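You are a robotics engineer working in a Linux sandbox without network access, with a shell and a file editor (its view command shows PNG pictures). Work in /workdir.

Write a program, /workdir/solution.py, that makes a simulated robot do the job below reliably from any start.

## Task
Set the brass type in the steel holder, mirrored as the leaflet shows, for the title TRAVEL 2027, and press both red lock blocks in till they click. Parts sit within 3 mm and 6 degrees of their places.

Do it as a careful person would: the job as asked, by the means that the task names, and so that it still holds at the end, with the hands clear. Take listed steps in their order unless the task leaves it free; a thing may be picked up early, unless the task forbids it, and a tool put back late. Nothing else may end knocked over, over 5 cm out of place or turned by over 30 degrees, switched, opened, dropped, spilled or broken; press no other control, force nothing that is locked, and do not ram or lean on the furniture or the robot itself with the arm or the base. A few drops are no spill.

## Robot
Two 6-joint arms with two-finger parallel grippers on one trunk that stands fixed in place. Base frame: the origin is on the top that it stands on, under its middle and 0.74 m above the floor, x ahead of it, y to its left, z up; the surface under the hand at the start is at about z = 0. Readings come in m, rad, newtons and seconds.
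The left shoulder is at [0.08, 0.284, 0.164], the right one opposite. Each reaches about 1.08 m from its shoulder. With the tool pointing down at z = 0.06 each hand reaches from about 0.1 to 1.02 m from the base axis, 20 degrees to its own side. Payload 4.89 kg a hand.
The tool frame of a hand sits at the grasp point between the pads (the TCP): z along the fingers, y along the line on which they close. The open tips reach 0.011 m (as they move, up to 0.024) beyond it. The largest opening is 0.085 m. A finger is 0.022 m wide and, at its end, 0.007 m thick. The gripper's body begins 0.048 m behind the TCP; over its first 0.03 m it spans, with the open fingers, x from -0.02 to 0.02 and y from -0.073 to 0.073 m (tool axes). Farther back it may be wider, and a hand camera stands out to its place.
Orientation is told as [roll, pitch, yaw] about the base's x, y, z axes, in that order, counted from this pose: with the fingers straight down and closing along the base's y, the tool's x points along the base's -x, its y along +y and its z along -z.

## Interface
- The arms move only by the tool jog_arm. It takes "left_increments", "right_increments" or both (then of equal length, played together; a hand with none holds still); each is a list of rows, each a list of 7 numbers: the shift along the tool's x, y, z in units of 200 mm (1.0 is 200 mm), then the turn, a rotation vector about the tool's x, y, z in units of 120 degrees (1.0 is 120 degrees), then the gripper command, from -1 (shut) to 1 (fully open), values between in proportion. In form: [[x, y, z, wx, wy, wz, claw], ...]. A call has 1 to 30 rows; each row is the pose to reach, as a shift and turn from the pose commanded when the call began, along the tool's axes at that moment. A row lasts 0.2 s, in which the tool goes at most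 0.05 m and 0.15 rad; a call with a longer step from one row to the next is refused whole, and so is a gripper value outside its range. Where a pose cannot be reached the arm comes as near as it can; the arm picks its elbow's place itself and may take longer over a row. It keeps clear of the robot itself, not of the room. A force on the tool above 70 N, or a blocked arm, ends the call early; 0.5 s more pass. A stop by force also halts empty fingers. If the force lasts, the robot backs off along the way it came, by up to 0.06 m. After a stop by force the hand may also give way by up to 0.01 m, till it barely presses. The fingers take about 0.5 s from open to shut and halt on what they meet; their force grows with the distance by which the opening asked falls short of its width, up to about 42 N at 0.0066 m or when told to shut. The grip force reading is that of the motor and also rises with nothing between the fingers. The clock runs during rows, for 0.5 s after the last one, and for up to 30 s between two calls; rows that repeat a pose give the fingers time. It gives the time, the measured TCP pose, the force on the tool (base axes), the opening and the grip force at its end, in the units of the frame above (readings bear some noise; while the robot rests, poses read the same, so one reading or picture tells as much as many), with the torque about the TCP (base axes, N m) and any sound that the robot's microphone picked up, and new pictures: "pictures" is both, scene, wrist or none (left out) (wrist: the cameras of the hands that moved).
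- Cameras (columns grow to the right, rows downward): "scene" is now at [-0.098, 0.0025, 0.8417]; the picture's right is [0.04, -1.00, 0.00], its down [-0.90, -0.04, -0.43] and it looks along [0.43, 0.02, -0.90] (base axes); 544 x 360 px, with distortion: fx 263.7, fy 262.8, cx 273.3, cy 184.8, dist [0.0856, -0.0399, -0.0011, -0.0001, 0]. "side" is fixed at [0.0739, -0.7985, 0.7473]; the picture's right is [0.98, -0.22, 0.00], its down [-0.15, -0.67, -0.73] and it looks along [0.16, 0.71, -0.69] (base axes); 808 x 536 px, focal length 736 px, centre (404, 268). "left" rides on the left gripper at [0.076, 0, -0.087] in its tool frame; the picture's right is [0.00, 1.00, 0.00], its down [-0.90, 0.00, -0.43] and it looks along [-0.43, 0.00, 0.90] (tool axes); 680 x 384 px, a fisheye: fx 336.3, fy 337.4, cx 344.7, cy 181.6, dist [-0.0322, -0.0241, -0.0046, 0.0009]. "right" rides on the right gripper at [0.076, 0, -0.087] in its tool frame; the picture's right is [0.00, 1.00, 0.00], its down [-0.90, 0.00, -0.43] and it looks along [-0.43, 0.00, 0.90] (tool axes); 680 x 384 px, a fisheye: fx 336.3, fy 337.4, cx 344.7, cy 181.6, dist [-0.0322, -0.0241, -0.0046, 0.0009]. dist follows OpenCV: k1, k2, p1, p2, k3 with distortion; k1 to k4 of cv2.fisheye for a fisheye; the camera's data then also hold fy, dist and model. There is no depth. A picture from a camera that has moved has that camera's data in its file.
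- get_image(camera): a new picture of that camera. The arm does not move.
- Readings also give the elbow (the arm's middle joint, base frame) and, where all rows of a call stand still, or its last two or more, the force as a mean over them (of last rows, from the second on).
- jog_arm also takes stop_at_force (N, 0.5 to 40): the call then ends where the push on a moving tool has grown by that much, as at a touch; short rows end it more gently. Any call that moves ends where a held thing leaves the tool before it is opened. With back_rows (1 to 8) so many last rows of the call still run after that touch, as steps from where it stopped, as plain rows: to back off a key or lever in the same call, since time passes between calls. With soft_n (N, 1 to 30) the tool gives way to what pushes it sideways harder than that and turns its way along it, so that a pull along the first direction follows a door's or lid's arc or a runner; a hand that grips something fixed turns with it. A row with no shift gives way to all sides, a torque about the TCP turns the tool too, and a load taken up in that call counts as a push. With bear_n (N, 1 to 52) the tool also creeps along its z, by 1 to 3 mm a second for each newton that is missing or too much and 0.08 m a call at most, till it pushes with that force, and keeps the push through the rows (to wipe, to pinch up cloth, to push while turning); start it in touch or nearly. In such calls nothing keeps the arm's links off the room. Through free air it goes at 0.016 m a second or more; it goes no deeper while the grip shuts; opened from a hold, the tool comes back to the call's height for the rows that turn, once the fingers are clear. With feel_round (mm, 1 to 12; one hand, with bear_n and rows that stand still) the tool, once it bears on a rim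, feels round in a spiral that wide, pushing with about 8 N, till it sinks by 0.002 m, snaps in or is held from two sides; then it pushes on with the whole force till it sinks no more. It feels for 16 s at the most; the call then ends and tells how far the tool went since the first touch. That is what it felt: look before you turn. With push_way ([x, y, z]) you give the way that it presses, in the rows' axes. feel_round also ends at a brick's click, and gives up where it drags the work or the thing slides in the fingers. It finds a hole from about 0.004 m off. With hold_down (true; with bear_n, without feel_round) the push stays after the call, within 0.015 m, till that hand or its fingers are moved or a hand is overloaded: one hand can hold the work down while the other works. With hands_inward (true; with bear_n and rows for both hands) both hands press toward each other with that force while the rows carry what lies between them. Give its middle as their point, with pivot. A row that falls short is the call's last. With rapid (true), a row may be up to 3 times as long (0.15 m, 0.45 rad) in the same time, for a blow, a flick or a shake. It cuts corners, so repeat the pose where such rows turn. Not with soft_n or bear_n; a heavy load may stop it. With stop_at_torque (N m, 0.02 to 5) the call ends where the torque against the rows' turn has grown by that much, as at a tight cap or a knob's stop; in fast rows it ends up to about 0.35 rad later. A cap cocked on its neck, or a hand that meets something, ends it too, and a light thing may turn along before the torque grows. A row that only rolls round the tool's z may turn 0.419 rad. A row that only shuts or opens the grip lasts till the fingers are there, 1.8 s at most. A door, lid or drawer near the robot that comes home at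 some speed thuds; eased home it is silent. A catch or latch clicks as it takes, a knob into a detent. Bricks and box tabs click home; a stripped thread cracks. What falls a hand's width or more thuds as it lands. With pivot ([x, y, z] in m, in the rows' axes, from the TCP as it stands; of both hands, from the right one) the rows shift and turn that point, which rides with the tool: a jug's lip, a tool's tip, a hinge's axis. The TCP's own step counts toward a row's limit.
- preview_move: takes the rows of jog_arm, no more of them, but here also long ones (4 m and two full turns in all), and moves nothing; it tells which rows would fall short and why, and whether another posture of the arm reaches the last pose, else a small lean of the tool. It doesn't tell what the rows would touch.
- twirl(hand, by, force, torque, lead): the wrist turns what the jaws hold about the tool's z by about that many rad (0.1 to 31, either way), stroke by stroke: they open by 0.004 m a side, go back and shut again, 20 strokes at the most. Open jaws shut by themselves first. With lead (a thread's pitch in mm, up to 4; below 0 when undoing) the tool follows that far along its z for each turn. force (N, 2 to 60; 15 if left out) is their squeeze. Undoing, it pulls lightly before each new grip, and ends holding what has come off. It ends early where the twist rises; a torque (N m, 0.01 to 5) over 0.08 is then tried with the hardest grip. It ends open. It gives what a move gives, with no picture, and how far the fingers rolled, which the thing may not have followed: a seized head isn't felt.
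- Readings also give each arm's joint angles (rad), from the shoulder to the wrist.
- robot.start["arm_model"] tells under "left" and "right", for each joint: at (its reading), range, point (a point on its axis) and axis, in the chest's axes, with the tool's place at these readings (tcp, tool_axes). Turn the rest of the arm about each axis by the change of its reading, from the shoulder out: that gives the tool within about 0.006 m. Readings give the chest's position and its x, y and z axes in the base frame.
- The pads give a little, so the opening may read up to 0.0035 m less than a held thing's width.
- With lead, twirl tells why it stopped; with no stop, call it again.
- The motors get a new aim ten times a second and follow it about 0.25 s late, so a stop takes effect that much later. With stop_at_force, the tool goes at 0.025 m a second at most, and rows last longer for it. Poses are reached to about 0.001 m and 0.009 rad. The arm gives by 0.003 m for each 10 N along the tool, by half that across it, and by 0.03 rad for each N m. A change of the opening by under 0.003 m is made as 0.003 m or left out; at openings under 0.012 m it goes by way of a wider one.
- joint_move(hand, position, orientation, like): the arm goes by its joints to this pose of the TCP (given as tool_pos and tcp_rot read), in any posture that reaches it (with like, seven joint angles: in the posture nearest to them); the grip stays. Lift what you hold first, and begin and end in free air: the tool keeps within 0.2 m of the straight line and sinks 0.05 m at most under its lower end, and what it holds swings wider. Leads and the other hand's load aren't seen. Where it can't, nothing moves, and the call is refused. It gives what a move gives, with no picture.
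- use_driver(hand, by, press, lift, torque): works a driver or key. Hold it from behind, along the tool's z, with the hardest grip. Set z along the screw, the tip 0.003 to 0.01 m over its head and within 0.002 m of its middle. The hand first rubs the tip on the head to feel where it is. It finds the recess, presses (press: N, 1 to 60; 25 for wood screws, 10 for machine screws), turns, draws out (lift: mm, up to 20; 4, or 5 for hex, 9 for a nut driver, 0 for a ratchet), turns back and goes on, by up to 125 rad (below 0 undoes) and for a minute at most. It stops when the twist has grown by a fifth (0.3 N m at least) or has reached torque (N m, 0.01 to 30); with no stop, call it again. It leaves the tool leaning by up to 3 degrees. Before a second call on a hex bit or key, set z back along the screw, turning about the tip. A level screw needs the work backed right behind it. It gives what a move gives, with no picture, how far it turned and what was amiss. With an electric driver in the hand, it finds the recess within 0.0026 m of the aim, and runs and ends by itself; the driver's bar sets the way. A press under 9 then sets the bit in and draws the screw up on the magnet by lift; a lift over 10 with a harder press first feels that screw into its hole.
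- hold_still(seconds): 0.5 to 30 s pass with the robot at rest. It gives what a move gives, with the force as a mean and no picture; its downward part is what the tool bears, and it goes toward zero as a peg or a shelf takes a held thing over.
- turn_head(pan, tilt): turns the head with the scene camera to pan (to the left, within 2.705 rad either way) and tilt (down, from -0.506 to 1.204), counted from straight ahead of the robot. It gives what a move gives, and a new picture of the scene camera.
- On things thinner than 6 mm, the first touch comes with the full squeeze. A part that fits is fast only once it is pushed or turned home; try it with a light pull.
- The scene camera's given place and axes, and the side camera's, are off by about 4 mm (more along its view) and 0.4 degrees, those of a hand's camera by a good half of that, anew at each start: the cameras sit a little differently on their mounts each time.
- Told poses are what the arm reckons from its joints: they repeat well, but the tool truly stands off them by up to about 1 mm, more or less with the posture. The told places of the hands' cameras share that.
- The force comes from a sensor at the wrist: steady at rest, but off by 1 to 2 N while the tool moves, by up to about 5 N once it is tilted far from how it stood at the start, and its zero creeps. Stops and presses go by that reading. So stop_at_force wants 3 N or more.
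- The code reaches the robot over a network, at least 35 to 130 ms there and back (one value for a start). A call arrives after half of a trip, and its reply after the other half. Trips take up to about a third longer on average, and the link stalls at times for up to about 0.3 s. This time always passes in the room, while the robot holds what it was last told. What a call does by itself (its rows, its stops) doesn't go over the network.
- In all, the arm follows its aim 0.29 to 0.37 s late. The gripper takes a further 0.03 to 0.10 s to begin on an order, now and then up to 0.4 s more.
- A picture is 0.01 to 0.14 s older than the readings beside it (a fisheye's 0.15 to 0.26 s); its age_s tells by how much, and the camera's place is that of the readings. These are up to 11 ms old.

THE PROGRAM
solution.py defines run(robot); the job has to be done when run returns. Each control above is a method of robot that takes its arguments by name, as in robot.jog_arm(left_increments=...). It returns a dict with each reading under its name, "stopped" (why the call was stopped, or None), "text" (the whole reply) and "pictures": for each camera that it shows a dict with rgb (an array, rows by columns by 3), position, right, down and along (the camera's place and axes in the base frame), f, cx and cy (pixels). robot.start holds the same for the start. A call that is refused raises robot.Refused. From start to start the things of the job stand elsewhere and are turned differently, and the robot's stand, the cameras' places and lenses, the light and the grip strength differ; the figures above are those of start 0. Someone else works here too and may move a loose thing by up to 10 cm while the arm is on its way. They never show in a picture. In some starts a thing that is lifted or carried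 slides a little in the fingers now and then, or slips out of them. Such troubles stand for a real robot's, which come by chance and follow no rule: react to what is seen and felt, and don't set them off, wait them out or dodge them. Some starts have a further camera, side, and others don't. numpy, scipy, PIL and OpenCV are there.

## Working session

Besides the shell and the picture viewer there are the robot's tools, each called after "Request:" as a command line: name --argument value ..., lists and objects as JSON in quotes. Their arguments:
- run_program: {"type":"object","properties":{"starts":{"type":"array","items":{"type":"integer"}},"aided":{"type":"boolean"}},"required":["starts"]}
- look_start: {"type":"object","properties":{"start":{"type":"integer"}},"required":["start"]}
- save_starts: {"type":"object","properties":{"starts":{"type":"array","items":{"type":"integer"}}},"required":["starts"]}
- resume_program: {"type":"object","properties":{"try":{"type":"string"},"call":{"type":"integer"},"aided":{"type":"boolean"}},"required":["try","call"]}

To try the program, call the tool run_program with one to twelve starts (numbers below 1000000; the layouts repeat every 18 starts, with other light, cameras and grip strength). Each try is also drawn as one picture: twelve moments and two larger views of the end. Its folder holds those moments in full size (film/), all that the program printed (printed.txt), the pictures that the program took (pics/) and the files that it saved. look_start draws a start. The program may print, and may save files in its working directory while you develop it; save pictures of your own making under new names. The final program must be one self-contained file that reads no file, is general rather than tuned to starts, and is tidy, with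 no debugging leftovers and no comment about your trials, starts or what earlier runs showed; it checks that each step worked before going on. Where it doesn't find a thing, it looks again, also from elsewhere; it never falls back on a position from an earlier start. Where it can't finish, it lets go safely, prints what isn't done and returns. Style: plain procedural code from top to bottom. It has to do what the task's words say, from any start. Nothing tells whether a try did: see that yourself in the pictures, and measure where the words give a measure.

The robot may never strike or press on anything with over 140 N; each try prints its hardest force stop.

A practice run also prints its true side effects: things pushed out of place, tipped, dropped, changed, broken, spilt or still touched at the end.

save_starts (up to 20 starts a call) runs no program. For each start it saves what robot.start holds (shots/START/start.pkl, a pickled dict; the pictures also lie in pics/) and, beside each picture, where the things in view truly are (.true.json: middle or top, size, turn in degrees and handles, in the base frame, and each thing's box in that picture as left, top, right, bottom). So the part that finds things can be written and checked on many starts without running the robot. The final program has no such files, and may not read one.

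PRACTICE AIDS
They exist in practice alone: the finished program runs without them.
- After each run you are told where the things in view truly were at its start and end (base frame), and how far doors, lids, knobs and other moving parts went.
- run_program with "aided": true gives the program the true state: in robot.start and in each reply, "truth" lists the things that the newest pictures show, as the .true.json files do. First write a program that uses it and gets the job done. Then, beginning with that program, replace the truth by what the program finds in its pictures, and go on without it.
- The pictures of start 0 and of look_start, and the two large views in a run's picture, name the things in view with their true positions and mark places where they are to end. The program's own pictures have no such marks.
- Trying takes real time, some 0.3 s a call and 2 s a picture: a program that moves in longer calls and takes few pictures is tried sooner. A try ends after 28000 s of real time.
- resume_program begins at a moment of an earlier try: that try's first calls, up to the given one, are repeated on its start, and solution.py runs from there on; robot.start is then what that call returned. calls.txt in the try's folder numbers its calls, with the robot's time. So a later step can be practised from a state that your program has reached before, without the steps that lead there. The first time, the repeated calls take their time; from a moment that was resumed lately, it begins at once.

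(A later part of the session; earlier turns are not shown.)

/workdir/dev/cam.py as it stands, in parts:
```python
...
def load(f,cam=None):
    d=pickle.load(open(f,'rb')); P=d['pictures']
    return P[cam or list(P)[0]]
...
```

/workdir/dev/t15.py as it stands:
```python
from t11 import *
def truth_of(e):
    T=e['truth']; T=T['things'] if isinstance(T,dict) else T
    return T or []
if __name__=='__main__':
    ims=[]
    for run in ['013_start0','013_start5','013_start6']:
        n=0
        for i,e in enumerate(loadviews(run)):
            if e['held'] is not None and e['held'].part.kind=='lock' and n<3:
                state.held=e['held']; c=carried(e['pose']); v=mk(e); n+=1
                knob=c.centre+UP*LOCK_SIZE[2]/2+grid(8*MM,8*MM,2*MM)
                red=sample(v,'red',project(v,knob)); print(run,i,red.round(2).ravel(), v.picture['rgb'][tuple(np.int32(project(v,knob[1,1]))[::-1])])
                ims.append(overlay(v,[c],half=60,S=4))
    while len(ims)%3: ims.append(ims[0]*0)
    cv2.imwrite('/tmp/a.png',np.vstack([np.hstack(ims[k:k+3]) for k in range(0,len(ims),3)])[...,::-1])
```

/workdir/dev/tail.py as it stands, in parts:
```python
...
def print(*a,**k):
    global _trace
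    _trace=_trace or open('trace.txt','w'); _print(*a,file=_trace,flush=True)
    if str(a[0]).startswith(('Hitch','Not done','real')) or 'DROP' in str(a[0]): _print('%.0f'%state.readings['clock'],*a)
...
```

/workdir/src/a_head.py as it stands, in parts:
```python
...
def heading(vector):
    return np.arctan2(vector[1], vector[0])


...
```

Request:
run_program --starts '[1,2,3,4,7,8,9,11,13,17]' --aided true

```text
start 1: the program ran to its end; ended at 1071 s after 517 calls; force stops 0; side effects: none; picture: runs/015_start1/film.png
truly, at the start (base frame, m): steel type holder middle [0.2, -0.09, 0.015], turned -79.0 degrees; letter t type middle [0.115, 0.131, 0.009], turned -179.0 degrees; letter r type middle [0.221, -0.378, 0.02], turned -90.0 degrees; letter a type middle [0.172, 0.165, 0.02], turned -91.0 degrees; letter v type middle [0.259, -0.322, 0.012], turned 169.0 degrees; letter e type middle [0.235, 0.216, 0.02], turned -91.0 degrees; letter l type middle [0.159, -0.326, 0.02], turned -90.0 degrees; diamond type middle [0.221, -0.326, 0.02], turned -90.0 degrees; figure two type middle [0.171, 0.113, 0.02], turned -91.0 degrees; figure nought type middle [0.162, 0.269, 0.012], turned -82.0 degrees; figure two type middle [0.221, -0.222, 0.02], turned -90.0 degrees; figure seven type middle [0.159, -0.274, 0.02], turned -90.0 degrees; diamond type middle [0.232, 0.06, 0.02], turned -91.0 degrees; red lock block middle [0.173, 0.217, 0.021], turned -91.0 degrees; red lock block middle [0.228, -0.43, 0.013], turned -17.0 degrees; type leaflet middle [0.439, -0.068, 0.133], turned -89.0 degrees
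truly, at the end (base frame, m): steel type holder middle [0.199, -0.09, 0.015], turned -78.0 degrees; letter t type middle [0.207, -0.146, 0.03], turned -78.0 degrees; letter r type middle [0.204, -0.128, 0.03], turned -78.0 degrees; letter a type middle [0.2, -0.111, 0.03], turned -78.0 degrees; letter v type middle [0.197, -0.093, 0.03], turned -78.0 degrees; letter e type middle [0.193, -0.075, 0.03], turned -78.0 degrees; letter l type middle [0.189, -0.058, 0.03], turned -78.0 degrees; diamond type middle [0.164, -0.155, 0.03], turned -78.0 degrees; figure two type middle [0.153, -0.102, 0.03], turned -78.0 degrees; figure nought type middle [0.157, -0.12, 0.03], turned -78.0 degrees; figure two type middle [0.161, -0.137, 0.03], turned -78.0 degrees; figure seven type middle [0.15, -0.084, 0.03], turned -78.0 degrees; diamond type middle [0.146, -0.067, 0.03], turned -78.0 degrees; red lock block middle [0.141, -0.046, 0.031], turned 102.0 degrees; red lock block middle [0.185, -0.037, 0.031], turned 102.0 degrees
822 Hitch with the lock: the fingers did not close on the lock as they should.
947 Hitch with the lock: it does not sit in its place.
989 Hitch with the lock: the fingers did not close on the lock as they should.
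1071 real 1244.488876581192

start 2: the program ran to its end; ended at 831 s after 418 calls; force stops 0; side effects: none; picture: runs/015_start2/film.png
truly, at the start (base frame, m): steel type holder middle [0.216, 0.028, 0.015], turned -80.0 degrees; letter t type middle [0.221, 0.214, 0.02], turned -90.0 degrees; letter r type middle [0.195, -0.329, 0.012], turned -161.0 degrees; letter a type middle [0.159, 0.266, 0.02], turned -90.0 degrees; letter v type middle [0.221, -0.165, 0.02], turned -84.0 degrees; letter e type middle [0.232, 0.367, 0.012], turned 118.0 degrees; letter l type middle [0.166, -0.224, 0.02], turned -84.0 degrees; diamond type middle [0.135, -0.33, 0.012], turned -139.0 degrees; figure two type middle [0.189, 0.362, 0.012], turned -46.0 degrees; figure nought type middle [0.259, 0.214, 0.012], turned 20.0 degrees; figure two type middle [0.216, -0.113, 0.02], turned -84.0 degrees; figure seven type middle [0.16, -0.172, 0.02], turned -84.0 degrees; diamond type middle [0.221, 0.162, 0.02], turned -90.0 degrees; red lock block middle [0.121, 0.26, 0.013], turned 177.0 degrees; red lock block middle [0.171, -0.275, 0.021], turned -84.0 degrees; type leaflet middle [0.436, 0.004, 0.133], turned -89.0 degrees
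truly, at the end (base frame, m): steel type holder middle [0.216, 0.028, 0.015], turned -80.0 degrees; letter t type middle [0.223, -0.029, 0.03], turned -80.0 degrees; letter r type middle [0.22, -0.011, 0.03], turned -80.0 degrees; letter a type middle [0.217, 0.007, 0.03], turned -80.0 degrees; letter v type middle [0.213, 0.024, 0.03], turned -80.0 degrees; letter e type middle [0.21, 0.042, 0.03], turned -80.0 degrees; letter l type middle [0.207, 0.06, 0.03], turned -80.0 degrees; diamond type middle [0.163, 0.052, 0.03], turned -79.0 degrees; figure two type middle [0.17, 0.017, 0.03], turned -79.0 degrees; figure nought type middle [0.174, -0.001, 0.03], turned -80.0 degrees; figure two type middle [0.176, -0.019, 0.03], turned -80.0 degrees; figure seven type middle [0.167, 0.034, 0.03], turned -79.0 degrees; diamond type middle [0.18, -0.037, 0.03], turned -80.0 degrees; red lock block middle [0.16, 0.073, 0.031], turned -80.0 degrees; red lock block middle [0.203, 0.081, 0.031], turned -79.0 degrees
756 Hitch with the lock: it does not sit in its place.
831 real 926.565203666687

start 3: the program ran to its end; ended at 751 s after 463 calls; force stops 0; side effects: none; picture: runs/015_start3/film.png
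truly, at the start (base frame, m): steel type holder middle [0.184, 0.005, 0.015], turned -5.0 degrees; letter t type middle [0.148, 0.363, 0.012], turned 64.0 degrees; letter r type middle [0.221, -0.278, 0.02], turned -90.0 degrees; letter a type middle [0.154, 0.259, 0.02], turned -78.0 degrees; letter v type middle [0.221, -0.174, 0.02], turned -90.0 degrees; letter e type middle [0.209, 0.368, 0.012], turned -116.0 degrees; letter l type middle [0.159, -0.226, 0.02], turned -90.0 degrees; diamond type middle [0.221, -0.226, 0.02], turned -90.0 degrees; figure two type middle [0.127, 0.149, 0.012], turned 96.0 degrees; figure nought type middle [0.215, 0.272, 0.02], turned -78.0 degrees; figure two type middle [0.221, -0.122, 0.02], turned -90.0 degrees; figure seven type middle [0.159, -0.174, 0.02], turned -90.0 degrees; diamond type middle [0.236, 0.17, 0.02], turned -78.0 degrees; red lock block middle [0.143, 0.31, 0.021], turned -78.0 degrees; red lock block middle [0.218, -0.324, 0.013], turned -16.0 degrees; type leaflet middle [0.429, 0.053, 0.133], turned -92.0 degrees
truly, at the end (base frame, m): steel type holder middle [0.184, 0.005, 0.015], turned -5.0 degrees; letter t type middle [0.24, -0.002, 0.03], turned -5.0 degrees; letter r type middle [0.222, -0.001, 0.03], turned -5.0 degrees; letter a type middle [0.205, 0.001, 0.03], turned -5.0 degrees; letter v type middle [0.187, 0.002, 0.03], turned -5.0 degrees; letter e type middle [0.169, 0.004, 0.03], turned -5.0 degrees; letter l type middle [0.151, 0.005, 0.03], turned -5.0 degrees; diamond type middle [0.237, -0.046, 0.03], turned -5.0 degrees; figure two type middle [0.183, -0.041, 0.03], turned -5.0 degrees; figure nought type middle [0.201, -0.043, 0.03], turned 175.0 degrees; figure two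 type middle [0.219, -0.044, 0.03], turned -5.0 degrees; figure seven type middle [0.165, -0.04, 0.03], turned -5.0 degrees; diamond type middle [0.147, -0.038, 0.03], turned 175.0 degrees; red lock block middle [0.126, -0.037, 0.031], turned 175.0 degrees; red lock block middle [0.129, 0.007, 0.031], turned -5.0 degrees
78 Hitch with the T: the arm was stopped (stopped in row 14 (right hand): the arm was blocked (arm near the robot's body); the commanded pose is now the measured one).
81 Hitch with the T: the arm was stopped (stopped in row 14 (left hand): the arm was blocked (arm near the other arm); the commanded pose is now the measured one).
87 Hitch with the T: a pose was out of reach.
751 real 878.6485140323639

start 4: the program ran to its end; ended at 793 s after 447 calls; force stops 0; side effects: none; picture: runs/015_start4/film.png
truly, at the start (base frame, m): steel type holder middle [0.182, 0.022, 0.015], turned -83.0 degrees; letter t type middle [0.221, 0.214, 0.02], turned -90.0 degrees; letter r type middle [0.159, -0.279, 0.02], turned -91.0 degrees; letter a type middle [0.159, 0.266, 0.02], turned -90.0 degrees; letter v type middle [0.221, -0.174, 0.02], turned -90.0 degrees; letter e type middle [0.157, 0.36, 0.012], turned 18.0 degrees; letter l type middle [0.159, -0.226, 0.02], turned -90.0 degrees; diamond type middle [0.221, -0.226, 0.02], turned -90.0 degrees; figure two type middle [0.121, 0.268, 0.012], turned -164.0 degrees; figure nought type middle [0.221, 0.266, 0.02], turned -90.0 degrees; figure two type middle [0.221, -0.122, 0.02], turned -90.0 degrees; figure seven type middle [0.258, -0.242, 0.012], turned -179.0 degrees; diamond type middle [0.221, 0.162, 0.02], turned -90.0 degrees; red lock block middle [0.259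, 0.363, 0.013], turned -166.0 degrees; red lock block middle [0.193, -0.318, 0.013], turned -177.0 degrees; type leaflet middle [0.426, 0.01, 0.133], turned -100.0 degrees
truly, at the end (base frame, m): steel type holder middle [0.182, 0.022, 0.015], turned -83.0 degrees; letter t type middle [0.186, -0.035, 0.03], turned -83.0 degrees; letter r type middle [0.184, -0.017, 0.03], turned -83.0 degrees; letter a type middle [0.182, 0.001, 0.03], turned -83.0 degrees; letter v type middle [0.18, 0.019, 0.03], turned -83.0 degrees; letter e type middle [0.178, 0.037, 0.03], turned -83.0 degrees; letter l type middle [0.175, 0.055, 0.03], turned -83.0 degrees; diamond type middle [0.132, 0.049, 0.03], turned -83.0 degrees; figure two type middle [0.136, 0.014, 0.03], turned -83.0 degrees; figure nought type middle [0.138, -0.004, 0.03], turned -83.0 degrees; figure two type middle [0.14, -0.022, 0.03], turned -83.0 degrees; figure seven type middle [0.134, 0.031, 0.03], turned -83.0 degrees; diamond type middle [0.142, -0.04, 0.03], turned -83.0 degrees; red lock block middle [0.129, 0.071, 0.031], turned -83.0 degrees; red lock block middle [0.173, 0.076, 0.031], turned 96.0 degrees
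579 Hitch with the 7: the 7 is not where it was seen.
793 real 907.5440399646759

start 7: the program ran to its end; ended at 1684 s after 1172 calls; force stops 0; side effects: none; picture: runs/015_start7/film.png
truly, at the start (base frame, m): steel type holder middle [0.197, 0.015, 0.015], turned -102.0 degrees; letter t type middle [0.221, 0.214, 0.02], turned -90.0 degrees; letter r type middle [0.174, -0.324, 0.012], turned 15.0 degrees; letter a type middle [0.121, 0.248, 0.012], turned -19.0 degrees; letter v type middle [0.221, -0.174, 0.02], turned -90.0 degrees; letter e type middle [0.256, 0.369, 0.012], turned 17.0 degrees; letter l type middle [0.159, -0.226, 0.02], turned -90.0 degrees; diamond type middle [0.221, -0.226, 0.02], turned -90.0 degrees; figure two type middle [0.159, 0.214, 0.02], turned -90.0 degrees; figure nought type middle [0.216, 0.36, 0.012], turned 132.0 degrees; figure two type middle [0.221, -0.122, 0.02], turned -90.0 degrees; figure seven type middle [0.241, -0.325, 0.012], turned 12.0 degrees; diamond type middle [0.257, 0.242, 0.012], turned 177.0 degrees; red lock block middle [0.148, 0.365, 0.013], turned 126.0 degrees; red lock block middle [0.159, -0.278, 0.021], turned -90.0 degrees; type leaflet middle [0.432, 0.02, 0.133], turned -100.0 degrees
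truly, at the end (base frame, m): steel type holder middle [0.197, 0.015, 0.015], turned -102.0 degrees; letter t type middle [0.183, -0.04, 0.03], turned -102.0 degrees; letter r type middle [0.187, -0.022, 0.03], turned -102.0 degrees; letter a type middle [0.19, -0.005, 0.03], turned -102.0 degrees; letter v type middle [0.194, 0.013, 0.03], turned -102.0 degrees; letter e type middle [0.197, 0.031, 0.03], turned -102.0 degrees; letter l type middle [0.201, 0.048, 0.03], turned -102.0 degrees; diamond type middle [0.158, 0.057, 0.03], turned -102.0 degrees; figure two type middle [0.151, 0.022, 0.03], turned -102.0 degrees; figure nought type middle [0.147, 0.005, 0.03], turned 78.0 degrees; figure two type middle [0.144, -0.013, 0.03], turned -102.0 degrees; figure seven type middle [0.155, 0.04, 0.03], turned -102.0 degrees; diamond type middle [0.14, -0.031, 0.03], turned 78.0 degrees; red lock block middle [0.148, 0.365, 0.013], turned 126.0 degrees; red lock block middle [0.206, 0.069, 0.031], turned -101.0 degrees
234 Hitch with the A: a part slipped out of the fingers.
609 Hitch with the diamond: a part slipped out of the fingers.
667 Hitch with the diamond: the diamond has shifted in the fingers.
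1684 Not done: the lock is not set.
1684 Not done: 1 of the lock blocks did not click.
1684 real 1806.337905406952

start 8: the program ran to its end; ended at 1746 s after 844 calls; force stops 0; side effects: none; picture: runs/015_start8/film.png
truly, at the start (base frame, m): steel type holder middle [0.164, 0.0, 0.015], turned 175.0 degrees; letter t type middle [0.221, 0.214, 0.02], turned -90.0 degrees; letter r type middle [0.177, -0.328, 0.012], turned 23.0 degrees; letter a type middle [0.159, 0.266, 0.02], turned -90.0 degrees; letter v type middle [0.121, -0.248, 0.012], turned 178.0 degrees; letter e type middle [0.221, 0.318, 0.02], turned -90.0 degrees; letter l type middle [0.159, -0.226, 0.02], turned -90.0 degrees; diamond type middle [0.221, -0.226, 0.02], turned -90.0 degrees; figure two type middle [0.159, 0.214, 0.02], turned -90.0 degrees; figure nought type middle [0.175, 0.371, 0.012], turned -152.0 degrees; figure two type middle [0.221, -0.122, 0.02], turned -90.0 degrees; figure seven type middle [0.159, -0.174, 0.02], turned -90.0 degrees; diamond type middle [0.121, 0.139, 0.012], turned -91.0 degrees; red lock block middle [0.222, 0.361, 0.013], turned 167.0 degrees; red lock block middle [0.127, -0.32, 0.013], turned 108.0 degrees; type leaflet middle [0.42, 0.055, 0.133], turned -107.0 degrees
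truly, at the end (base frame, m): steel type holder middle [0.166, 0.0, 0.015], turned 176.0 degrees; letter t type middle [0.11, 0.007, 0.03], turned 176.0 degrees; letter r type middle [0.128, 0.006, 0.03], turned 176.0 degrees; letter a type middle [0.146, 0.005, 0.03], turned 176.0 degrees; letter v type middle [0.164, 0.003, 0.03], turned 176.0 degrees; letter e type middle [0.182, 0.002, 0.03], turned 176.0 degrees; letter l type middle [0.21, 0.002, 0.034], turned 176.0 degrees; diamond type middle [0.222, -0.226, 0.02], turned -90.0 degrees; figure two type middle [0.159, 0.214, 0.02], turned -90.0 degrees; figure nought type middle [0.175, 0.371, 0.012], turned -152.0 degrees; figure two type middle [0.221, -0.122, 0.02], turned -90.0 degrees; figure seven type middle [0.159, -0.174, 0.02], turned -90.0 degrees; diamond type middle [0.121, 0.139, 0.012], turned -91.0 degrees; red lock block middle [0.222, 0.361, 0.013], turned 167.0 degrees; red lock block middle [0.069, -0.145, 0.013], turned 25.0 degrees
88 Hitch with the T: it does not sit in its place.
518 Hitch with the lock: the fingers did not close on the lock as they should.
630 Hitch with the lock: it does not sit in its place.
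698 Hitch with the lock: the arm was stopped (stopped in row 4 (left hand): the held thing left the tool; the commanded pose is now the measured one).
803 Hitch with the lock: it does not sit in its place.
935 Hitch with the lock: a pose was out of reach.
1036 Hitch with the lock: a pose was out of reach.
1133 Hitch with the lock: a pose was out of reach.
1232 Hitch with the lock: a pose was out of reach.
1331 Hitch with the lock: a pose was out of reach.
1428 Hitch with the lock: a pose was out of reach.
1525 Hitch with the lock: a pose was out of reach.
1621 Hitch with the lock: a pose was out of reach.
1718 Hitch with the lock: a pose was out of reach.
1746 Not done: the lock is not set.
1746 Not done: the diamond is not set.
1746 Not done: the 2 is not set.
1746 Not done: the 0 is not set.
1746 Not done: the 2 is not set.
1746 Not done: the 7 is not set.
1746 Not done: the diamond is not set.
1746 Not done: the lock is not set.
1746 Not done: 2 of the lock blocks did not click.
1746 real 1985.3166670799255

start 9: the program ran to its end; ended at 474 s after 259 calls; force stops 0; side effects: none; picture: runs/015_start9/film.png
truly, at the start (base frame, m): steel type holder middle [0.229, 0.012, 0.015], turned -88.0 degrees; letter t type middle [0.221, 0.214, 0.02], turned -90.0 degrees; letter r type middle [0.13, -0.33, 0.012], turned -49.0 degrees; letter a type middle [0.159, 0.266, 0.02], turned -90.0 degrees; letter v type middle [0.221, -0.174, 0.02], turned -90.0 degrees; letter e type middle [0.151, 0.368, 0.012], turned -6.0 degrees; letter l type middle [0.159, -0.226, 0.02], turned -90.0 degrees; diamond type middle [0.221, -0.226, 0.02], turned -90.0 degrees; figure two type middle [0.159, 0.214, 0.02], turned -90.0 degrees; figure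 nought type middle [0.224, 0.36, 0.012], turned 49.0 degrees; figure two type middle [0.1, -0.138, 0.009], turned 2.0 degrees; figure seven type middle [0.159, -0.174, 0.02], turned -90.0 degrees; diamond type middle [0.221, 0.162, 0.02], turned -90.0 degrees; red lock block middle [0.159, 0.318, 0.021], turned -90.0 degrees; red lock block middle [0.159, -0.278, 0.021], turned -90.0 degrees; type leaflet middle [0.438, -0.011, 0.133], turned -93.0 degrees
truly, at the end (base frame, m): steel type holder middle [0.229, 0.012, 0.015], turned -88.0 degrees; letter t type middle [0.228, -0.045, 0.03], turned -88.0 degrees; letter r type middle [0.131, -0.33, 0.012], turned -48.0 degrees; letter a type middle [0.159, 0.266, 0.02], turned -90.0 degrees; letter v type middle [0.221, -0.174, 0.02], turned -90.0 degrees; letter e type middle [0.151, 0.368, 0.012], turned -6.0 degrees; letter l type middle [0.159, -0.226, 0.02], turned -90.0 degrees; diamond type middle [0.221, -0.226, 0.02], turned -90.0 degrees; figure two type middle [0.159, 0.214, 0.02], turned -90.0 degrees; figure nought type middle [0.224, 0.36, 0.012], turned 49.0 degrees; figure two type middle [0.072, -0.146, 0.012], turned -25.0 degrees; figure seven type middle [0.159, -0.174, 0.02], turned -90.0 degrees; diamond type middle [0.221, 0.162, 0.02], turned -90.0 degrees; red lock block middle [0.159, 0.318, 0.021], turned -90.0 degrees; red lock block middle [0.159, -0.278, 0.021], turned -90.0 degrees
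422 Hitch with the R: a pose was out of reach.
424 Hitch with the R: a pose was out of reach.
426 Hitch with the R: a pose was out of reach.
428 Hitch with the R: a pose was out of reach.
429 Hitch with the R: a pose was out of reach.
431 Hitch with the R: a pose was out of reach.
433 Hitch with the R: a pose was out of reach.
434 Hitch with the R: a pose was out of reach.
436 Hitch with the R: a pose was out of reach.
438 Hitch with the R: a pose was out of reach.
440 Hitch with the R: a pose was out of reach.
441 Hitch with the R: a pose was out of reach.
443 Hitch with the R: a pose was out of reach.
449 Hitch: a pose was out of reach.
452 Hitch: a pose was out of reach.
456 Hitch: a pose was out of reach.
469 Hitch: a pose was out of reach.
472 Hitch: a pose was out of reach.
474 Hitch: a pose was out of reach.
474 Not done: the R is not set.
474 Not done: the A is not set.
474 Not done: the V is not set.
474 Not done: the E is not set.
474 Not done: the L is not set.
474 Not done: the lock is not set.
474 Not done: the diamond is not set.
474 Not done: the 2 is not set.
474 Not done: the 0 is not set.
474 Not done: the 2 is not set.
474 Not done: the 7 is not set.
474 Not done: the diamond is not set.
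474 Not done: the lock is not set.
474 Not done: 2 of the lock blocks did not click.
474 real 497.57027196884155

start 11: the program ran to its end; ended at 978 s after 540 calls; force stops 0; side effects: none; picture: runs/015_start11/film.png
truly, at the start (base frame, m): steel type holder middle [0.192, 0.024, 0.015], turned -90.0 degrees; letter t type middle [0.221, 0.214, 0.02], turned -90.0 degrees; letter r type middle [0.221, -0.278, 0.02], turned -90.0 degrees; letter a type middle [0.159, 0.266, 0.02], turned -90.0 degrees; letter v type middle [0.221, -0.174, 0.02], turned -90.0 degrees; letter e type middle [0.158, 0.375, 0.009], turned -91.0 degrees; letter l type middle [0.143, -0.322, 0.012], turned 30.0 degrees; diamond type middle [0.221, -0.226, 0.02], turned -90.0 degrees; figure two type middle [0.159, 0.214, 0.02], turned -90.0 degrees; figure nought type middle [0.221, 0.266, 0.02], turned -90.0 degrees; figure two type middle [0.256, -0.138, 0.012], turned 4.0 degrees; figure seven type middle [0.159, -0.174, 0.02], turned -90.0 degrees; diamond type middle [0.221, 0.162, 0.02], turned -90.0 degrees; red lock block middle [0.205, 0.366, 0.013], turned 131.0 degrees; red lock block middle [0.241, -0.328, 0.013], turned -82.0 degrees; type leaflet middle [0.441, 0.009, 0.133], turned -72.0 degrees
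truly, at the end (base frame, m): steel type holder middle [0.192, 0.024, 0.015], turned -90.0 degrees; letter t type middle [0.189, -0.033, 0.03], turned -90.0 degrees; letter r type middle [0.189, -0.015, 0.03], turned -90.0 degrees; letter a type middle [0.189, 0.003, 0.03], turned -90.0 degrees; letter v type middle [0.189, 0.021, 0.03], turned -90.0 degrees; letter e type middle [0.189, 0.039, 0.03], turned -90.0 degrees; letter l type middle [0.189, 0.057, 0.03], turned -90.0 degrees; diamond type middle [0.145, -0.032, 0.03], turned -90.0 degrees; figure two type middle [0.145, 0.022, 0.03], turned -90.0 degrees; figure nought type middle [0.145, 0.004, 0.03], turned -90.0 degrees; figure two type middle [0.145, -0.014, 0.03], turned -90.0 degrees; figure seven type middle [0.145, 0.04, 0.03], turned -90.0 degrees; diamond type middle [0.145, 0.059, 0.03], turned -90.0 degrees; red lock block middle [0.145, 0.079, 0.031], turned 90.0 degrees; red lock block middle [0.189, 0.079, 0.031], turned -90.0 degrees
675 Hitch with the 2: something is in the way in the channel.
913 Hitch with the lock: it does not sit in its place.
978 real 1109.000206708908

start 13: the program ran to its end; ended at 2248 s after 1384 calls; force stops 0; side effects: none; picture: runs/015_start13/film.png
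truly, at the start (base frame, m): steel type holder middle [0.185, -0.081, 0.015], turned -20.0 degrees; letter t type middle [0.276, 0.137, 0.009], turned -175.0 degrees; letter r type middle [0.174, -0.417, 0.012], turned 77.0 degrees; letter a type middle [0.159, 0.166, 0.02], turned -90.0 degrees; letter v type middle [0.221, -0.274, 0.02], turned -90.0 degrees; letter e type middle [0.221, 0.218, 0.02], turned -90.0 degrees; letter l type middle [0.241, -0.429, 0.012], turned -60.0 degrees; diamond type middle [0.221, -0.326, 0.02], turned -90.0 degrees; figure two type middle [0.159, 0.114, 0.02], turned -90.0 degrees; figure nought type middle [0.185, 0.256, 0.012], turned 73.0 degrees; figure two type middle [0.221, -0.222, 0.02], turned -90.0 degrees; figure seven type middle [0.159, -0.274, 0.02], turned -90.0 degrees; diamond type middle [0.221, 0.062, 0.02], turned -90.0 degrees; red lock block middle [0.25, 0.26, 0.013], turned -69.0 degrees; red lock block middle [0.159, -0.378, 0.021], turned -90.0 degrees; teal t-shirt middle [0.433, -0.68, 0.03], its own corners (two of the hem, then the upper outer ends) [[0.356, -0.659, 0.002], [0.422, -0.709, 0.005], [0.421, -0.766, 0.001], [0.378, -0.591, 0.001]], the middle of its top edge [0.532, -0.705, 0.009], 18% lying open
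truly, at the end (base frame, m): steel type holder middle [0.185, -0.081, 0.015], turned -20.0 degrees; letter t type middle [0.238, -0.104, 0.03], turned -20.0 degrees; letter r type middle [0.221, -0.098, 0.03], turned -20.0 degrees; letter a type middle [0.204, -0.091, 0.03], turned -20.0 degrees; letter v type middle [0.187, -0.085, 0.03], turned -20.0 degrees; letter e type middle [0.17, -0.079, 0.03], turned -20.0 degrees; letter l type middle [0.153, -0.072, 0.03], turned -21.0 degrees; diamond type middle [0.138, -0.114, 0.03], turned -20.0 degrees; figure two type middle [0.172, -0.126, 0.03], turned -20.0 degrees; figure nought type middle [0.189, -0.132, 0.03], turned -20.0 degrees; figure two type middle [0.206, -0.139, 0.03], turned -20.0 degrees; figure seven type middle [0.155, -0.12, 0.03], turned -20.0 degrees; diamond type middle [0.222, -0.145, 0.03], turned 160.0 degrees; red lock block middle [0.133, -0.065, 0.031], turned 160.0 degrees; red lock block middle [0.156, -0.376, 0.021], turned -79.0 degrees
522 Hitch with the E: a part slipped out of the fingers.
665 Hitch with the lock: the fingers did not close on the lock as they should.
673 Hitch with the lock: the arm was stopped (stopped in row 13 (left hand): the arm was blocked (arm near the other arm); the commanded pose is now the measured one).
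789 Hitch with the 2: the 2 is not where it was seen.
1256 Hitch with the lock: the fingers did not close on the lock as they should.
1264 Hitch with the lock: the arm was stopped (stopped in row 10 (left hand): the arm was blocked (arm near the other arm); the commanded pose is now the measured one).
1279 Hitch with the lock: the lock is not where it was seen.
1372 Hitch with the lock: the fingers did not close on the lock as they should.
1449 Hitch with the lock: the lock is not where it was seen.
1477 Hitch with the lock: the lock is not where it was seen.
1586 Hitch with the lock: the lock is not where it was seen.
2046 Hitch with the lock: the lock is not where it was seen.
2075 Hitch with the lock: the lock is not where it was seen.
2247 Not done: the lock is not set.
2247 Not done: 1 of the lock blocks did not click.
2247 real 2597.584463596344

start 17: the program ran to its end; ended at 1048 s after 837 calls; force stops 0; side effects: none; picture: runs/015_start17/film.png
truly, at the start (base frame, m): steel type holder middle [0.218, -0.041, 0.015], turned -86.0 degrees; letter t type middle [0.221, 0.164, 0.02], turned -90.0 degrees; letter r type middle [0.159, -0.38, 0.012], turned -123.0 degrees; letter a type middle [0.159, 0.216, 0.02], turned -90.0 degrees; letter v type middle [0.112, -0.186, 0.012], turned -77.0 degrees; letter e type middle [0.221, 0.268, 0.02], turned -90.0 degrees; letter l type middle [0.159, -0.276, 0.02], turned -90.0 degrees; diamond type middle [0.221, -0.276, 0.02], turned -90.0 degrees; figure two type middle [0.159, 0.164, 0.02], turned -90.0 degrees; figure nought type middle [0.221, 0.216, 0.02], turned -90.0 degrees; figure two type middle [0.221, -0.172, 0.02], turned -90.0 degrees; figure seven type middle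 [0.159, -0.224, 0.02], turned -90.0 degrees; diamond type middle [0.15, 0.318, 0.012], turned -159.0 degrees; red lock block middle [0.239, 0.309, 0.013], turned 170.0 degrees; red lock block middle [0.238, -0.377, 0.013], turned 28.0 degrees; type leaflet middle [0.432, -0.009, 0.133], turned -89.0 degrees
truly, at the end (base frame, m): steel type holder middle [0.163, -0.024, 0.015], turned -87.0 degrees; letter t type middle [0.163, -0.08, 0.03], turned -86.0 degrees; letter r type middle [0.159, -0.38, 0.012], turned -123.0 degrees; letter a type middle [0.159, 0.216, 0.02], turned -90.0 degrees; letter v type middle [0.112, -0.186, 0.012], turned -77.0 degrees; letter e type middle [0.221, 0.268, 0.02], turned -90.0 degrees; letter l type middle [0.159, -0.276, 0.02], turned -90.0 degrees; diamond type middle [0.221, -0.276, 0.02], turned -90.0 degrees; figure two type middle [0.159, 0.164, 0.02], turned -90.0 degrees; figure nought type middle [0.221, 0.216, 0.02], turned -90.0 degrees; figure two type middle [0.221, -0.172, 0.02], turned -90.0 degrees; figure seven type middle [0.159, -0.224, 0.02], turned -90.0 degrees; diamond type middle [0.15, 0.318, 0.012], turned -159.0 degrees; red lock block middle [0.239, 0.309, 0.013], turned 170.0 degrees; red lock block middle [0.238, -0.377, 0.013], turned 28.0 degrees
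1048 Not done: the R is not set.
1048 Not done: the A is not set.
1048 Not done: the V is not set.
1048 Not done: the E is not set.
1048 Not done: the L is not set.
1048 Not done: the lock is not set.
1048 Not done: the diamond is not set.
1048 Not done: the 2 is not set.
1048 Not done: the 0 is not set.
1048 Not done: the 2 is not set.
1048 Not done: the 7 is not set.
1048 Not done: the diamond is not set.
1048 Not done: the lock is not set.
1048 Not done: 2 of the lock blocks did not click.
1048 real 1182.3140742778778
```

```bash
cd /workdir/runs && echo == 17; sed -n 8,36p 015_start17/trace.txt | cut -c1-420; echo == 9; grep -n "" 015_start9/trace.txt | sed -n '14,70p' | cut -c1-260
```

```text
== 17
  78.6 r   touch([221.  167.7  45. ]) -> 0.0000
  81.2 r insert(slot:T)
  84.3 r   refit(view, T[163.  -76.1  71.1] y-86.4 up[-0.  0.  1.] s0.00) -> T[163.  -76.4  71.1] y-86.5 up[-0.  0.  1.] s0.95
         fit_holder 1 H[137.7 -24.5] -86.45 n27 sh0.68 d [ 0.2  0.5 -0.8] 
  87.8 r   touch([163.1 -73.3  54. ]) -> 0.0012
  90.5 r   touch([163.5 -79.4  56. ], 4, 0.0015) -> 0.0024
         fit_holder 1 H[137.6 -24.9] -86.50 n31 sh0.78 d [ 0.   0.1 -1.7] 
  92.9 r   refit(view, T[163.2 -80.   29.5] y-86.5 up[0. 0. 1.] s0.00) -> T[163.  -80.1  29.5] y-86.5 up[0. 0. 1.] s0.99
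  94.3 r change_hands()
 119.3 l survey()
 132.6 l locate_holder(7 views)
         fit_holder 4 H[137.7 -24.9] -86.54 n420 sh0.94 d [ 0.6  1.2 -0.3] [-0.6 -1.   0.2 -1.2  2.5  0. ]
 152.2   stock 7 views [diamond[ 220.9 -275.3   19.5] y89.3 up[0. 0. 1.] s0.99, L[ 159.3 -275.2   23.5] y-89.7 up[0. 0. 1.] s0.98, R[ 159.1 -379.    13.6] y-123.4 up[0. 0. 1.] s0.96?, lock[ 237.4 -377.4   13. ] y28.3 up[-0. -0.  1.] s0.82?] gone ['lock', 'lock']
 181.1   stock 2 views [R[ 158.9 -380.6   11.5] y-123.7 up[0. 0. 1.] s0.97] gone []
 181.1 l   examine(R[ 159.1 -379.    13.6] y-123.4 up[0. 0. 1.] s0.96?) -> R[ 158.9 -380.6   11.5] y-123.7 up[0. 0. 1.] s0.97
 181.1 l move_aside(R[ 158.9 -380.6   11.5] y-123.7 up[0. 0. 1.] s0.97)
 181.1 l change_hands()
 218.5 r change_hands()
 243.0 l move_aside(R[ 158.9 -380.6   11.5] y-123.7 up[0. 0. 1.] s0.97)
 243.0 l change_hands()
 273.6 r change_hands()
 297.0 l move_aside(R[ 158.9 -380.6   11.5] y-123.7 up[0. 0. 1.] s0.97)
 297.0 l change_hands()
 326.1 r change_hands()
 350.8 l move_aside(R[ 158.9 -380.6   11.5] y-123.7 up[0. 0. 1.] s0.97)
 350.8 l change_hands()
 379.7 r change_hands()
 404.8 l move_aside(R[ 158.9 -380.6   11.5] y-123.7 up[0. 0. 1.] s0.97)
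 404.8 l change_hands()
== 9
14:  87.5 r   refit(view, T[228.3 -45.4  29.5] y-88.0 up[0. 0. 1.] s0.00) -> T[228.1 -44.6  29.5] y-87.8 up[0. 0. 1.] s0.97
15: 109.5   stock 4 views [brass[ 100.  -138.1    9. ] y-175.6 up[1. 0. 0.] s0.55?] gone []
16: 109.5 r   examine(brass[ 101.3 -138.6    7. ] y3.4 up[-0.  0. -1.] s0.58?) -> brass[ 100.  -138.1    9. ] y-175.6 up[1. 0. 0.] s0.55
17: 109.5 r turn_up(brass[ 100.  -138.1    9. ] y-175.6 up[1. 0. 0.] s0.55)
18: 109.5 r move_aside(brass[ 100.  -138.1    9. ] y-175.6 up[1. 0. 0.] s0.55)
19: 109.5 r pick(brass[ 100.  -138.1    9. ] y-175.6 up[1. 0. 0.] s0.55, 3.2179, 0.0000, 0.0000)
20: 123.5 r   refit(view, brass[ 100.  -138.1    9. ] y-175.6 up[1. 0. 0.] s0.55) -> brass[ 100.3 -138.2    8.9] y-175.8 up[1. 0. 0.] s0.55
21: 127.1 r   touch([ 100.3 -138.2   34.4]) -> 0.0000
22: 129.6 r set_down([5.8469, 6.1959, 5.4978, 6.6323, 8.9884, 9.3375, 8.6394, 9.7738], 0.0000)
23: 142.5 r   touch([  70.2 -145.1   25.8]) -> 0.0080
24: 166.2   stock 4 views [brass[  69.2 -143.4    9. ] y155.8 up[-1.  0.  0.] s0.40?] gone []
25: 166.2 r   examine(brass[  70.6 -144.     9. ] y-24.9 up[1. 0. 0.] s0.00?) -> brass[  69.2 -143.4    9. ] y155.8 up[-1.  0.  0.] s0.40
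26: 166.2 r turn_up(brass[  69.2 -143.4    9. ] y155.8 up[-1.  0.  0.] s0.40)
27: 166.2 r move_aside(brass[  69.2 -143.4    9. ] y155.8 up[-1.  0.  0.] s0.40)
28: 166.2 r pick(brass[  69.2 -143.4    9. ] y155.8 up[-1.  0.  0.] s0.40, -0.4219, 0.0000, 0.0000)
29: 178.3 r   refit(view, brass[  69.2 -143.4    9. ] y155.8 up[-1.  0.  0.] s0.40) -> brass[  69.7 -143.8    8.9] y155.7 up[-1.  0.  0.] s0.58
30: 181.9 r   touch([  69.7 -143.8   34.4]) -> 0.0000
31: 184.5 r set_down([-3.5779, -3.2289, -3.9270, -2.7925, -0.4363, -0.0873, -0.7854, 0.3491], 0.0000)
32: 195.6 r   touch([  70.4 -145.2   26.7]) -> 0.0076
33: 219.7   stock 4 views [brass[  68.8 -144.3    9. ] y155.8 up[ 1.  0. -0.] s0.44?] gone []
34: 219.7 r   examine(brass[  69.8 -144.8    9. ] y-24.7 up[-1.  0.  0.] s0.00?) -> brass[  68.8 -144.3    9. ] y155.8 up[ 1.  0. -0.] s0.44
35: 219.7 r turn_up(brass[  68.8 -144.3    9. ] y155.8 up[ 1.  0. -0.] s0.44)
36: 219.7 r move_aside(brass[  68.8 -144.3    9. ] y155.8 up[ 1.  0. -0.] s0.44)
37: 219.7 r pick(brass[  68.8 -144.3    9. ] y155.8 up[ 1.  0. -0.] s0.44, 4.2899, 0.0000, 0.0000)
38: 226.2 r   refit(view, brass[  68.8 -144.3    9. ] y155.8 up[ 1.  0. -0.] s0.44) -> brass[  69.4 -145.1    8.9] y154.6 up[ 1.  0. -0.] s0.49
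39: 229.7 r   touch([  69.4 -145.1   34.4]) -> 0.0000
40: 232.3 r set_down([1.1345, 1.4835, 0.7854, 1.9199, 4.2761, 4.6251, 3.9270, 5.0615], 0.0000)
41: 243.3 r   touch([  70.1 -144.8   26.6]) -> 0.0078
42: 270.2   stock 4 views [brass[  70.2 -145.2    9. ] y-24.7 up[ 1. -0. -0.] s0.44?] gone []
43: 270.2 r   examine(brass[  70.2 -144.6    9. ] y-24.8 up[ 1.  0. -0.] s0.00?) -> brass[  70.2 -145.2    9. ] y-24.7 up[ 1. -0. -0.] s0.44
44: 270.2 r turn_up(brass[  70.2 -145.2    9. ] y-24.7 up[ 1. -0. -0.] s0.44)
45: 270.2 r pick(brass[  70.2 -145.2    9. ] y-24.7 up[ 1. -0. -0.] s0.44, -0.4303, 0.8727)
46: 278.1 r   refit(view, brass[  70.2 -145.2    9. ] y-24.7 up[ 1. -0. -0.] s0.44) -> brass[  70.6 -145.5    9. ] y-25.0 up[ 1. -0. -0.] s0.64
47: 281.7 r   touch([  87.3 -153.2   26. ]) -> 0.0000
48: 284.2 r set_down([2705.3 3054.3 2356.2], -0.5236)
49: 295.7 r   touch([  82.3 -150.7   25.6]) -> 0.0092
50: 319.8   stock 4 views [2[  72.3 -146.1   11.5] y-24.9 up[0. 0. 1.] s0.95] gone []
51: 319.8 r   examine(brass[  70.7 -145.1   11.5] y-24.8 up[0. 0. 1.] s0.00?) -> 2[  72.3 -146.1   11.5] y-24.9 up[0. 0. 1.] s0.95
52: 319.8 r change_hands()
53: 350.3 l survey()
54: 362.9 l locate_holder(7 views)
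55:         fit_holder 4 H[204.   10.5] -87.78 n395 sh0.89 d [ 0.4  2.2 -3.4] [ 0.9 -1.3 -0.9  1.3  0.3 -0. ]
56: 379.4   stock 7 views [diamond[ 220.5 -225.9   19.5] y90.1 up[0. 0. 1.] s0.97, 7[ 158.7 -173.8   19.5] y-89.9 up[0. 0. 1.] s0.96, lock[ 159.  -277.7   21. ] y90.8 up[-0.  0.  1.] s0.77, R[ 129.5 -330.    11.5] y-49.1 up[0. 0. 1.] s0.92?, 2[  85.5 -142.5   
57: 410.5   stock 4 views [R[ 130.1 -329.9   11.5] y-48.8 up[0. 0. 1.] s0.95] gone []
58: 410.5 l   examine(R[ 129.5 -330.    11.5] y-49.1 up[0. 0. 1.] s0.92?) -> R[ 130.1 -329.9   11.5] y-48.8 up[0. 0. 1.] s0.95
59: 410.5 l move_aside(R[ 130.1 -329.9   11.5] y-48.8 up[0. 0. 1.] s0.95)
60: 410.5 l pick(R[ 130.1 -329.9   11.5] y-48.8 up[0. 0. 1.] s0.95, -2.4229, -0.2094, 0.0000)
61: 416.1 l   refit(view, R[ 130.1 -329.9   11.5] y-48.8 up[0. 0. 1.] s0.95) -> R[ 129.7 -330.2   11.5] y-48.7 up[0. 0. 1.] s0.95
62: 419.5 l   touch([ 133.4 -326.9   36.5]) -> 0.0000
63:Hitch with the R: a pose was out of reach.
64:Hitch with the R: a pose was out of reach.
65:Hitch with the R: a pose was out of reach.
66:Hitch with the R: a pose was out of reach.
67:Hitch with the R: a pose was out of reach.
68:Hitch with the R: a pose was out of reach.
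69:Hitch with the R: a pose was out of reach.
70:Hitch with the R: a pose was out of reach.
```

```bash
cd /workdir/runs && echo == 7; awk '$1>1020 && $1<1300' 015_start7/trace.txt | cut -c1-260 | head -40; echo == 3; head -32 015_start3/trace.txt | cut -c1-260
```

```text
== 7
1040.0 l change_hands()
1065.6 r move_aside(lock[146.9 365.9  13. ] y126.4 up[0. 0. 1.] s0.81)
1065.6 r change_hands()
1097.5 l survey()
1110.9   stock 7 views 0 views gone []
1110.9 l change_hands()
1155.6 r survey()
1169.0   stock 7 views 0 views gone []
1169.0 r change_hands()
1213.9 l survey()
1226.4   stock 6 views 0 views gone []
1226.4 l change_hands()
1261.8 r survey()
1274.0   stock 6 views 0 views gone []
1274.0 r change_hands()
== 3
  12.1 r survey()
  24.1 r locate_holder(7 views)
         fit_holder 4 H[181.4 -19.1] -4.71 n390 sh0.94 d [0.7 1.8 2.7] [-0.8  1.3  0.4 -1.4  1.2  0. ]
  40.5   stock 7 views [diamond[235.8 170.1  19.5] y102.1 up[0. 0. 1.] s0.97, 0[214.2 271.8  19.5] y102.2 up[0. 0. 1.] s0.97, A[153.8 258.9  19.5] y-78.2 up[0. 0. 1.] s0.97, 2[ 220.9 -121.6   19.5] y-90.4 up[0. 0. 1.] s0.97, 2[126.5 148.9  11.5] y96.0 up[0. 0.
  73.3   stock 3 views [T[148.  363.3  11.5] y64.7 up[0. 0. 1.] s0.97] gone []
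  73.3 r   examine(T[149.5 360.7  16.9] y64.1 up[0. 0. 1.] s0.96?) -> T[148.  363.3  11.5] y64.7 up[0. 0. 1.] s0.97
  73.3 r move_aside(T[148.  363.3  11.5] y64.7 up[0. 0. 1.] s0.97)
  73.3 r pick(T[148.  363.3  11.5] y64.7 up[0. 0. 1.] s0.97, 2.6998, -0.4189, 0.0000)
  77.5     jog {'pictures': 'wrist'} [169.1 342.8  96.4] w 0.0252 stopped in row 14 (right hand): the arm was blocked (arm near the robot's body); the commanded pose is now the measured one []
Hitch with the T: the arm was stopped (stopped in row 14 (right hand): the arm was blocked (arm near the robot's body); the commanded pose is now the measured one).
  80.8     jog {'pictures': 'wrist'} [173.1 289.5 112.7] w 0.0853 stopped in row 14 (left hand): the arm was blocked (arm near the other arm); the commanded pose is now the measured one []
Hitch with the T: the arm was stopped (stopped in row 14 (left hand): the arm was blocked (arm near the other arm); the commanded pose is now the measured one).
  80.8 r move_aside(T[148.  363.3  11.5] y64.7 up[0. 0. 1.] s0.97)
  80.8 r pick(T[148.  363.3  11.5] y64.7 up[0. 0. 1.] s0.97, 2.6998, -0.4189, 0.0000)
  85.0 r   refit(view, T[148.  363.3  11.5] y64.7 up[0. 0. 1.] s0.97) -> T[147.6 363.4  11.5] y66.3 up[0. 0. 1.] s0.92
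Hitch with the T: a pose was out of reach.
 104.3   stock 4 views [T[148.  363.3  11.5] y64.6 up[0. 0. 1.] s0.98, lock[143.  310.2  21. ] y102.1 up[-0.  0.  1.] s0.71] gone []
 104.3 r move_aside(T[148.  363.3  11.5] y64.6 up[0. 0. 1.] s0.98)
 104.3 r pick(T[148.  363.3  11.5] y64.6 up[0. 0. 1.] s0.98, -0.4427, 0.6283, 0.0080)
 114.1 r   refit(view, T[148.  363.3  11.5] y64.6 up[0. 0. 1.] s0.98) -> T[148.7 363.2  11.5] y64.5 up[0. 0. 1.] s0.99
 117.4 r   touch([168.6 353.7  32.4]) -> 0.0000
 119.8 r set_down([-2.0071, -1.6581, -2.3562, -1.2217, 1.1345, 1.4835, 0.7854, 1.9199], 0.6283)
 128.0 r   touch([ 68.1 122.9  24.4]) -> 0.0161
 151.7   stock 4 views [T[ 70.2 137.7  11.5] y-5.1 up[0. 0. 1.] s0.98] gone []
 151.7 r   examine(T[ 70.6 145.3  11.5] y-4.8 up[-0.  0.  1.] s0.00?) -> T[ 70.2 137.7  11.5] y-5.1 up[0. 0. 1.] s0.98
 151.7 r pick(T[ 70.2 137.7  11.5] y-5.1 up[0. 0. 1.] s0.98, -0.0892, 0, -0.0030)
 161.0 r   refit(view, T[ 70.2 137.7  11.5] y-5.1 up[0. 0. 1.] s0.98) -> T[ 71.1 137.9  11.5] y-5.3 up[0. 0. 1.] s0.98
 164.2 r   touch([ 68.1 138.1  37. ]) -> 0.0000
 166.7 r insert(slot:T)
 169.7 r   refit(view, T[236.4  -1.2  70.9] y-4.5 up[-0. -0.  1.] s0.00) -> T[236.8  -1.   70.9] y-4.5 up[-0. -0.  1.] s0.96
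         fit_holder 1 H[181.4 -19.5] -4.68 n47 sh0.85 d [-0.  -0.4  0.5] 
 172.7 r   touch([233.3  -1.4  53.3]) -> 0.0102
```

```bash
cd /workdir/dev && cat > t29.py <<'E'
from t15 import *
import json
for s in range(18):
    T={}
    for f in glob.glob(f'shots/{s}/**/*.true.json',recursive=True)+glob.glob(f'../shots/{s}/**/*.true.json',recursive=True):
        d=json.load(open(f)); d=d['things'] if isinstance(d,dict) else d
        for t in d: T[t['name'],tuple(t.get('centre',[0]))]=t
    out=[]
    for (n,c),t in T.items():
        if n in NAMES:
            v=np.array([c[0]-.06,abs(c[1])-.42]); r=np.hypot(*v)
            if r<.15: out.append(f"{NAMES[n]} {c} r{r*1000:.0f} dir{np.degrees(heading(v)):.0f} yaw{t['yaw']*np.sign(c[1]):.0f} tilt{t['tilt']}")
    print(s,len([1 for n,c in T if n in NAMES]),out)
E
python3 t29.py; cat reach1.py | head -60; python3 - <<'E'
import pickle
J=pickle.load(open('/workdir/runs/015_start9/jogs.pkl','rb'))
for j in J:
    if 419<j[0]<425: print(j[0],(j[2][:3]*1000).round(1),(j[3]*1000).round(1),j[8],j[9][-300:])
E
```

```text
0 14 ['lock (0.166, -0.327, 0.021) r141 dir-41 yaw90 tilt0']
1 14 ['L (0.159, -0.326, 0.02) r137 dir-44 yaw90 tilt0']
2 14 ['diamond (0.135, -0.33, 0.012) r117 dir-50 yaw139 tilt0', '2 (0.189, 0.362, 0.012) r141 dir-24 yaw-46 tilt0']
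3 14 ['T (0.148, 0.363, 0.012) r105 dir-33 yaw64 tilt0', 'lock (0.143, 0.31, 0.021) r138 dir-53 yaw-78 tilt0']
4 14 ['E (0.157, 0.36, 0.012) r114 dir-32 yaw18 tilt0']
5 14 ['E (0.165, 0.36, 0.012) r121 dir-30 yaw57 tilt0', 'L (0.121, -0.299, 0.012) r136 dir-63 yaw-7 tilt0', '2 (0.166, -0.329, 0.012) r140 dir-41 yaw105 tilt0', 'lock (0.159, 0.318, 0.021) r142 dir-46 yaw-90 tilt0']
6 14 ['A (0.159, 0.316, 0.02) r144 dir-46 yaw-90 tilt0', '2 (0.171, 0.409, 0.012) r112 dir-6 yaw-109 tilt0']
7 14 ['R (0.174, -0.324, 0.012) r149 dir-40 yaw-15 tilt0', 'lock (0.148, 0.365, 0.013) r104 dir-32 yaw126 tilt0']
8 14 ['R (0.177, -0.328, 0.012) r149 dir-38 yaw-23 tilt0', '0 (0.175, 0.371, 0.012) r125 dir-23 yaw-152 tilt0', 'lock (0.127, -0.32, 0.013) r120 dir-56 yaw-108 tilt0']
9 14 ['R (0.13, -0.33, 0.012) r114 dir-52 yaw49 tilt0', 'E (0.151, 0.368, 0.012) r105 dir-30 yaw-6 tilt0', 'lock (0.159, 0.318, 0.021) r142 dir-46 yaw-90 tilt0']
10 14 ['R (0.169, -0.426, 0.012) r109 dir3 yaw64 tilt0', 'V (0.121, -0.292, 0.012) r142 dir-65 yaw-13 tilt0', 'L (0.159, -0.326, 0.02) r137 dir-44 yaw90 tilt0']
11 14 ['E (0.158, 0.375, 0.009) r108 dir-25 yaw-91 tilt90', 'L (0.143, -0.322, 0.012) r128 dir-50 yaw-30 tilt0']
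12 14 ['2 (0.187, 0.355, 0.012) r143 dir-27 yaw90 tilt0', '7 (0.177, -0.327, 0.012) r149 dir-38 yaw150 tilt0', 'lock (0.159, 0.318, 0.021) r142 dir-46 yaw-90 tilt0', 'lock (0.125, -0.32, 0.013) r119 dir-57 yaw133 tilt0']
13 14 ['R (0.174, -0.417, 0.012) r114 dir-2 yaw-77 tilt0', 'lock (0.159, -0.378, 0.021) r108 dir-23 yaw90 tilt0']
14 14 ['A (0.157, 0.318, 0.012) r141 dir-46 yaw42 tilt0', 'lock (0.159, -0.328, 0.021) r135 dir-43 yaw90 tilt0']
15 14 ['L (0.143, -0.321, 0.012) r129 dir-50 yaw-137 tilt0', 'lock (0.159, 0.318, 0.021) r142 dir-46 yaw-90 tilt0']
16 14 ['L (0.145, -0.315, 0.012) r135 dir-51 yaw-77 tilt0']
17 14 ['R (0.159, -0.38, 0.012) r107 dir-22 yaw123 tilt0', 'diamond (0.15, 0.318, 0.012) r136 dir-49 yaw-159 tilt0']
def can(h,*stops,say=False):
    path=[S[h]['q']]
    for q in stops:
        L=line(h,path[-1],q,0.12); n=len(L); k=max(1,int(np.ceil(n/3)))
        path+=list(np.linspace(path[-1],L[-1],k+1)[1:])
    r=S['robot'].preview_move(**{h+'_increments':rows_of(h,path[1:])})
    if say: print(r['text'],{k:v for k,v in r.items() if k!='text'})
    return 'every row is in reach' in r['text']
def run(robot):
    begin(robot)
    park('left'); h='right'
    q=S[h]['q']; go(h,[q[0],q[1],0.38,q[3]]); swing(h,0.7,0.35,0.5)
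    go(h,[0.22,0.05,0.3,np.pi/2]); go(h,[0.22,0.0,0.15,np.pi/2])
    can(h,[0.1,-0.25,0.04,0],say=True)
    can(h,[0.1,0.35,0.04,0],say=True)
    can(h,[0.4,0.5,0.04,0],say=True)
    for z in (0.037,0.09,0.15):
      for d in (80,50):
        out=[]
        for k in range(8):
            a=np.radians(d); yaw=a+k*np.pi/4; lo,hi=0.18,0.36
            for it in range(5):
                m=(lo+hi)/2; p=base(h)+[m*np.cos(a),m*np.sin(a),z]
                if can(h,[0.22,0,0.15,yaw],[p[0],p[1],max(z,0.09),yaw],[*p,yaw]): hi=m
                else: lo=m
            out.append(round(hi,3))
        print('own',z,d,out)
    for z in (0.037,0.09,0.14):
        lo,hi=0.8,1.0; a=np.radians(70)
        for it in range(6):
            m=(lo+hi)/2; p=base(h)+[m*np.cos(a),m*np.sin(a),z]
            if can(h,[*p,a]): lo=m
            else: hi=m
        print('far',z,lo)
    for spot in [(0.09,0.15),(0.09,0.21),(0.05,0.2),(0.09,0.26),(0.29,0.15),(0.29,0.3),(0.22,0.4),(0.09,-0.12),(0.29,-0.15)]:
        print(spot,'vertical',''.join('.#'[can(h,[0.22,spot[1]*0.6,0.12,y],[*spot,0.09,y],[*spot,0.03,y])] for y in np.arange(12)*np.pi/6),end=' ')
        for lean,off in ((55,0),(35,np.pi),(45,0),(45,np.pi)):
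            o=''
            for a in np.arange(12)*np.pi/6:
                L=np.radians(lean)*np.array([-np.sin(a),np.cos(a)]); y=a+off
                o+='.#'[can(h,[0.22,spot[1]*0.6,0.12,y],[*spot,0.09,y],[*spot,0.09,y,*L],[*spot,0.025,y,*L])]
            print(lean,'up' if off==0 else 'dn',o,end=' ')
        print()
419.5 [ 133.4 -326.9   36.5] [ 134.  -326.6   36.7] None 
420.6 [ 133.4 -326.9   36.5] [ 133.8 -326.7   36.9] None 
421.4 [ 133.4 -326.9   97. ] [ 133.9 -326.7   47.1] None 
422.3 [ 133.4 -326.9   97. ] [ 133.8 -326.6   46.8] None 
423.2 [ 133.8 -326.6   97. ] [ 133.8 -326.6   46.9] None 
424.0 [ 133.8 -326.6   97. ] [ 133.8 -326.6   46.9] None 
424.9 [ 133.8 -326.6   97. ] [ 133.8 -326.6   46.9] None 
```

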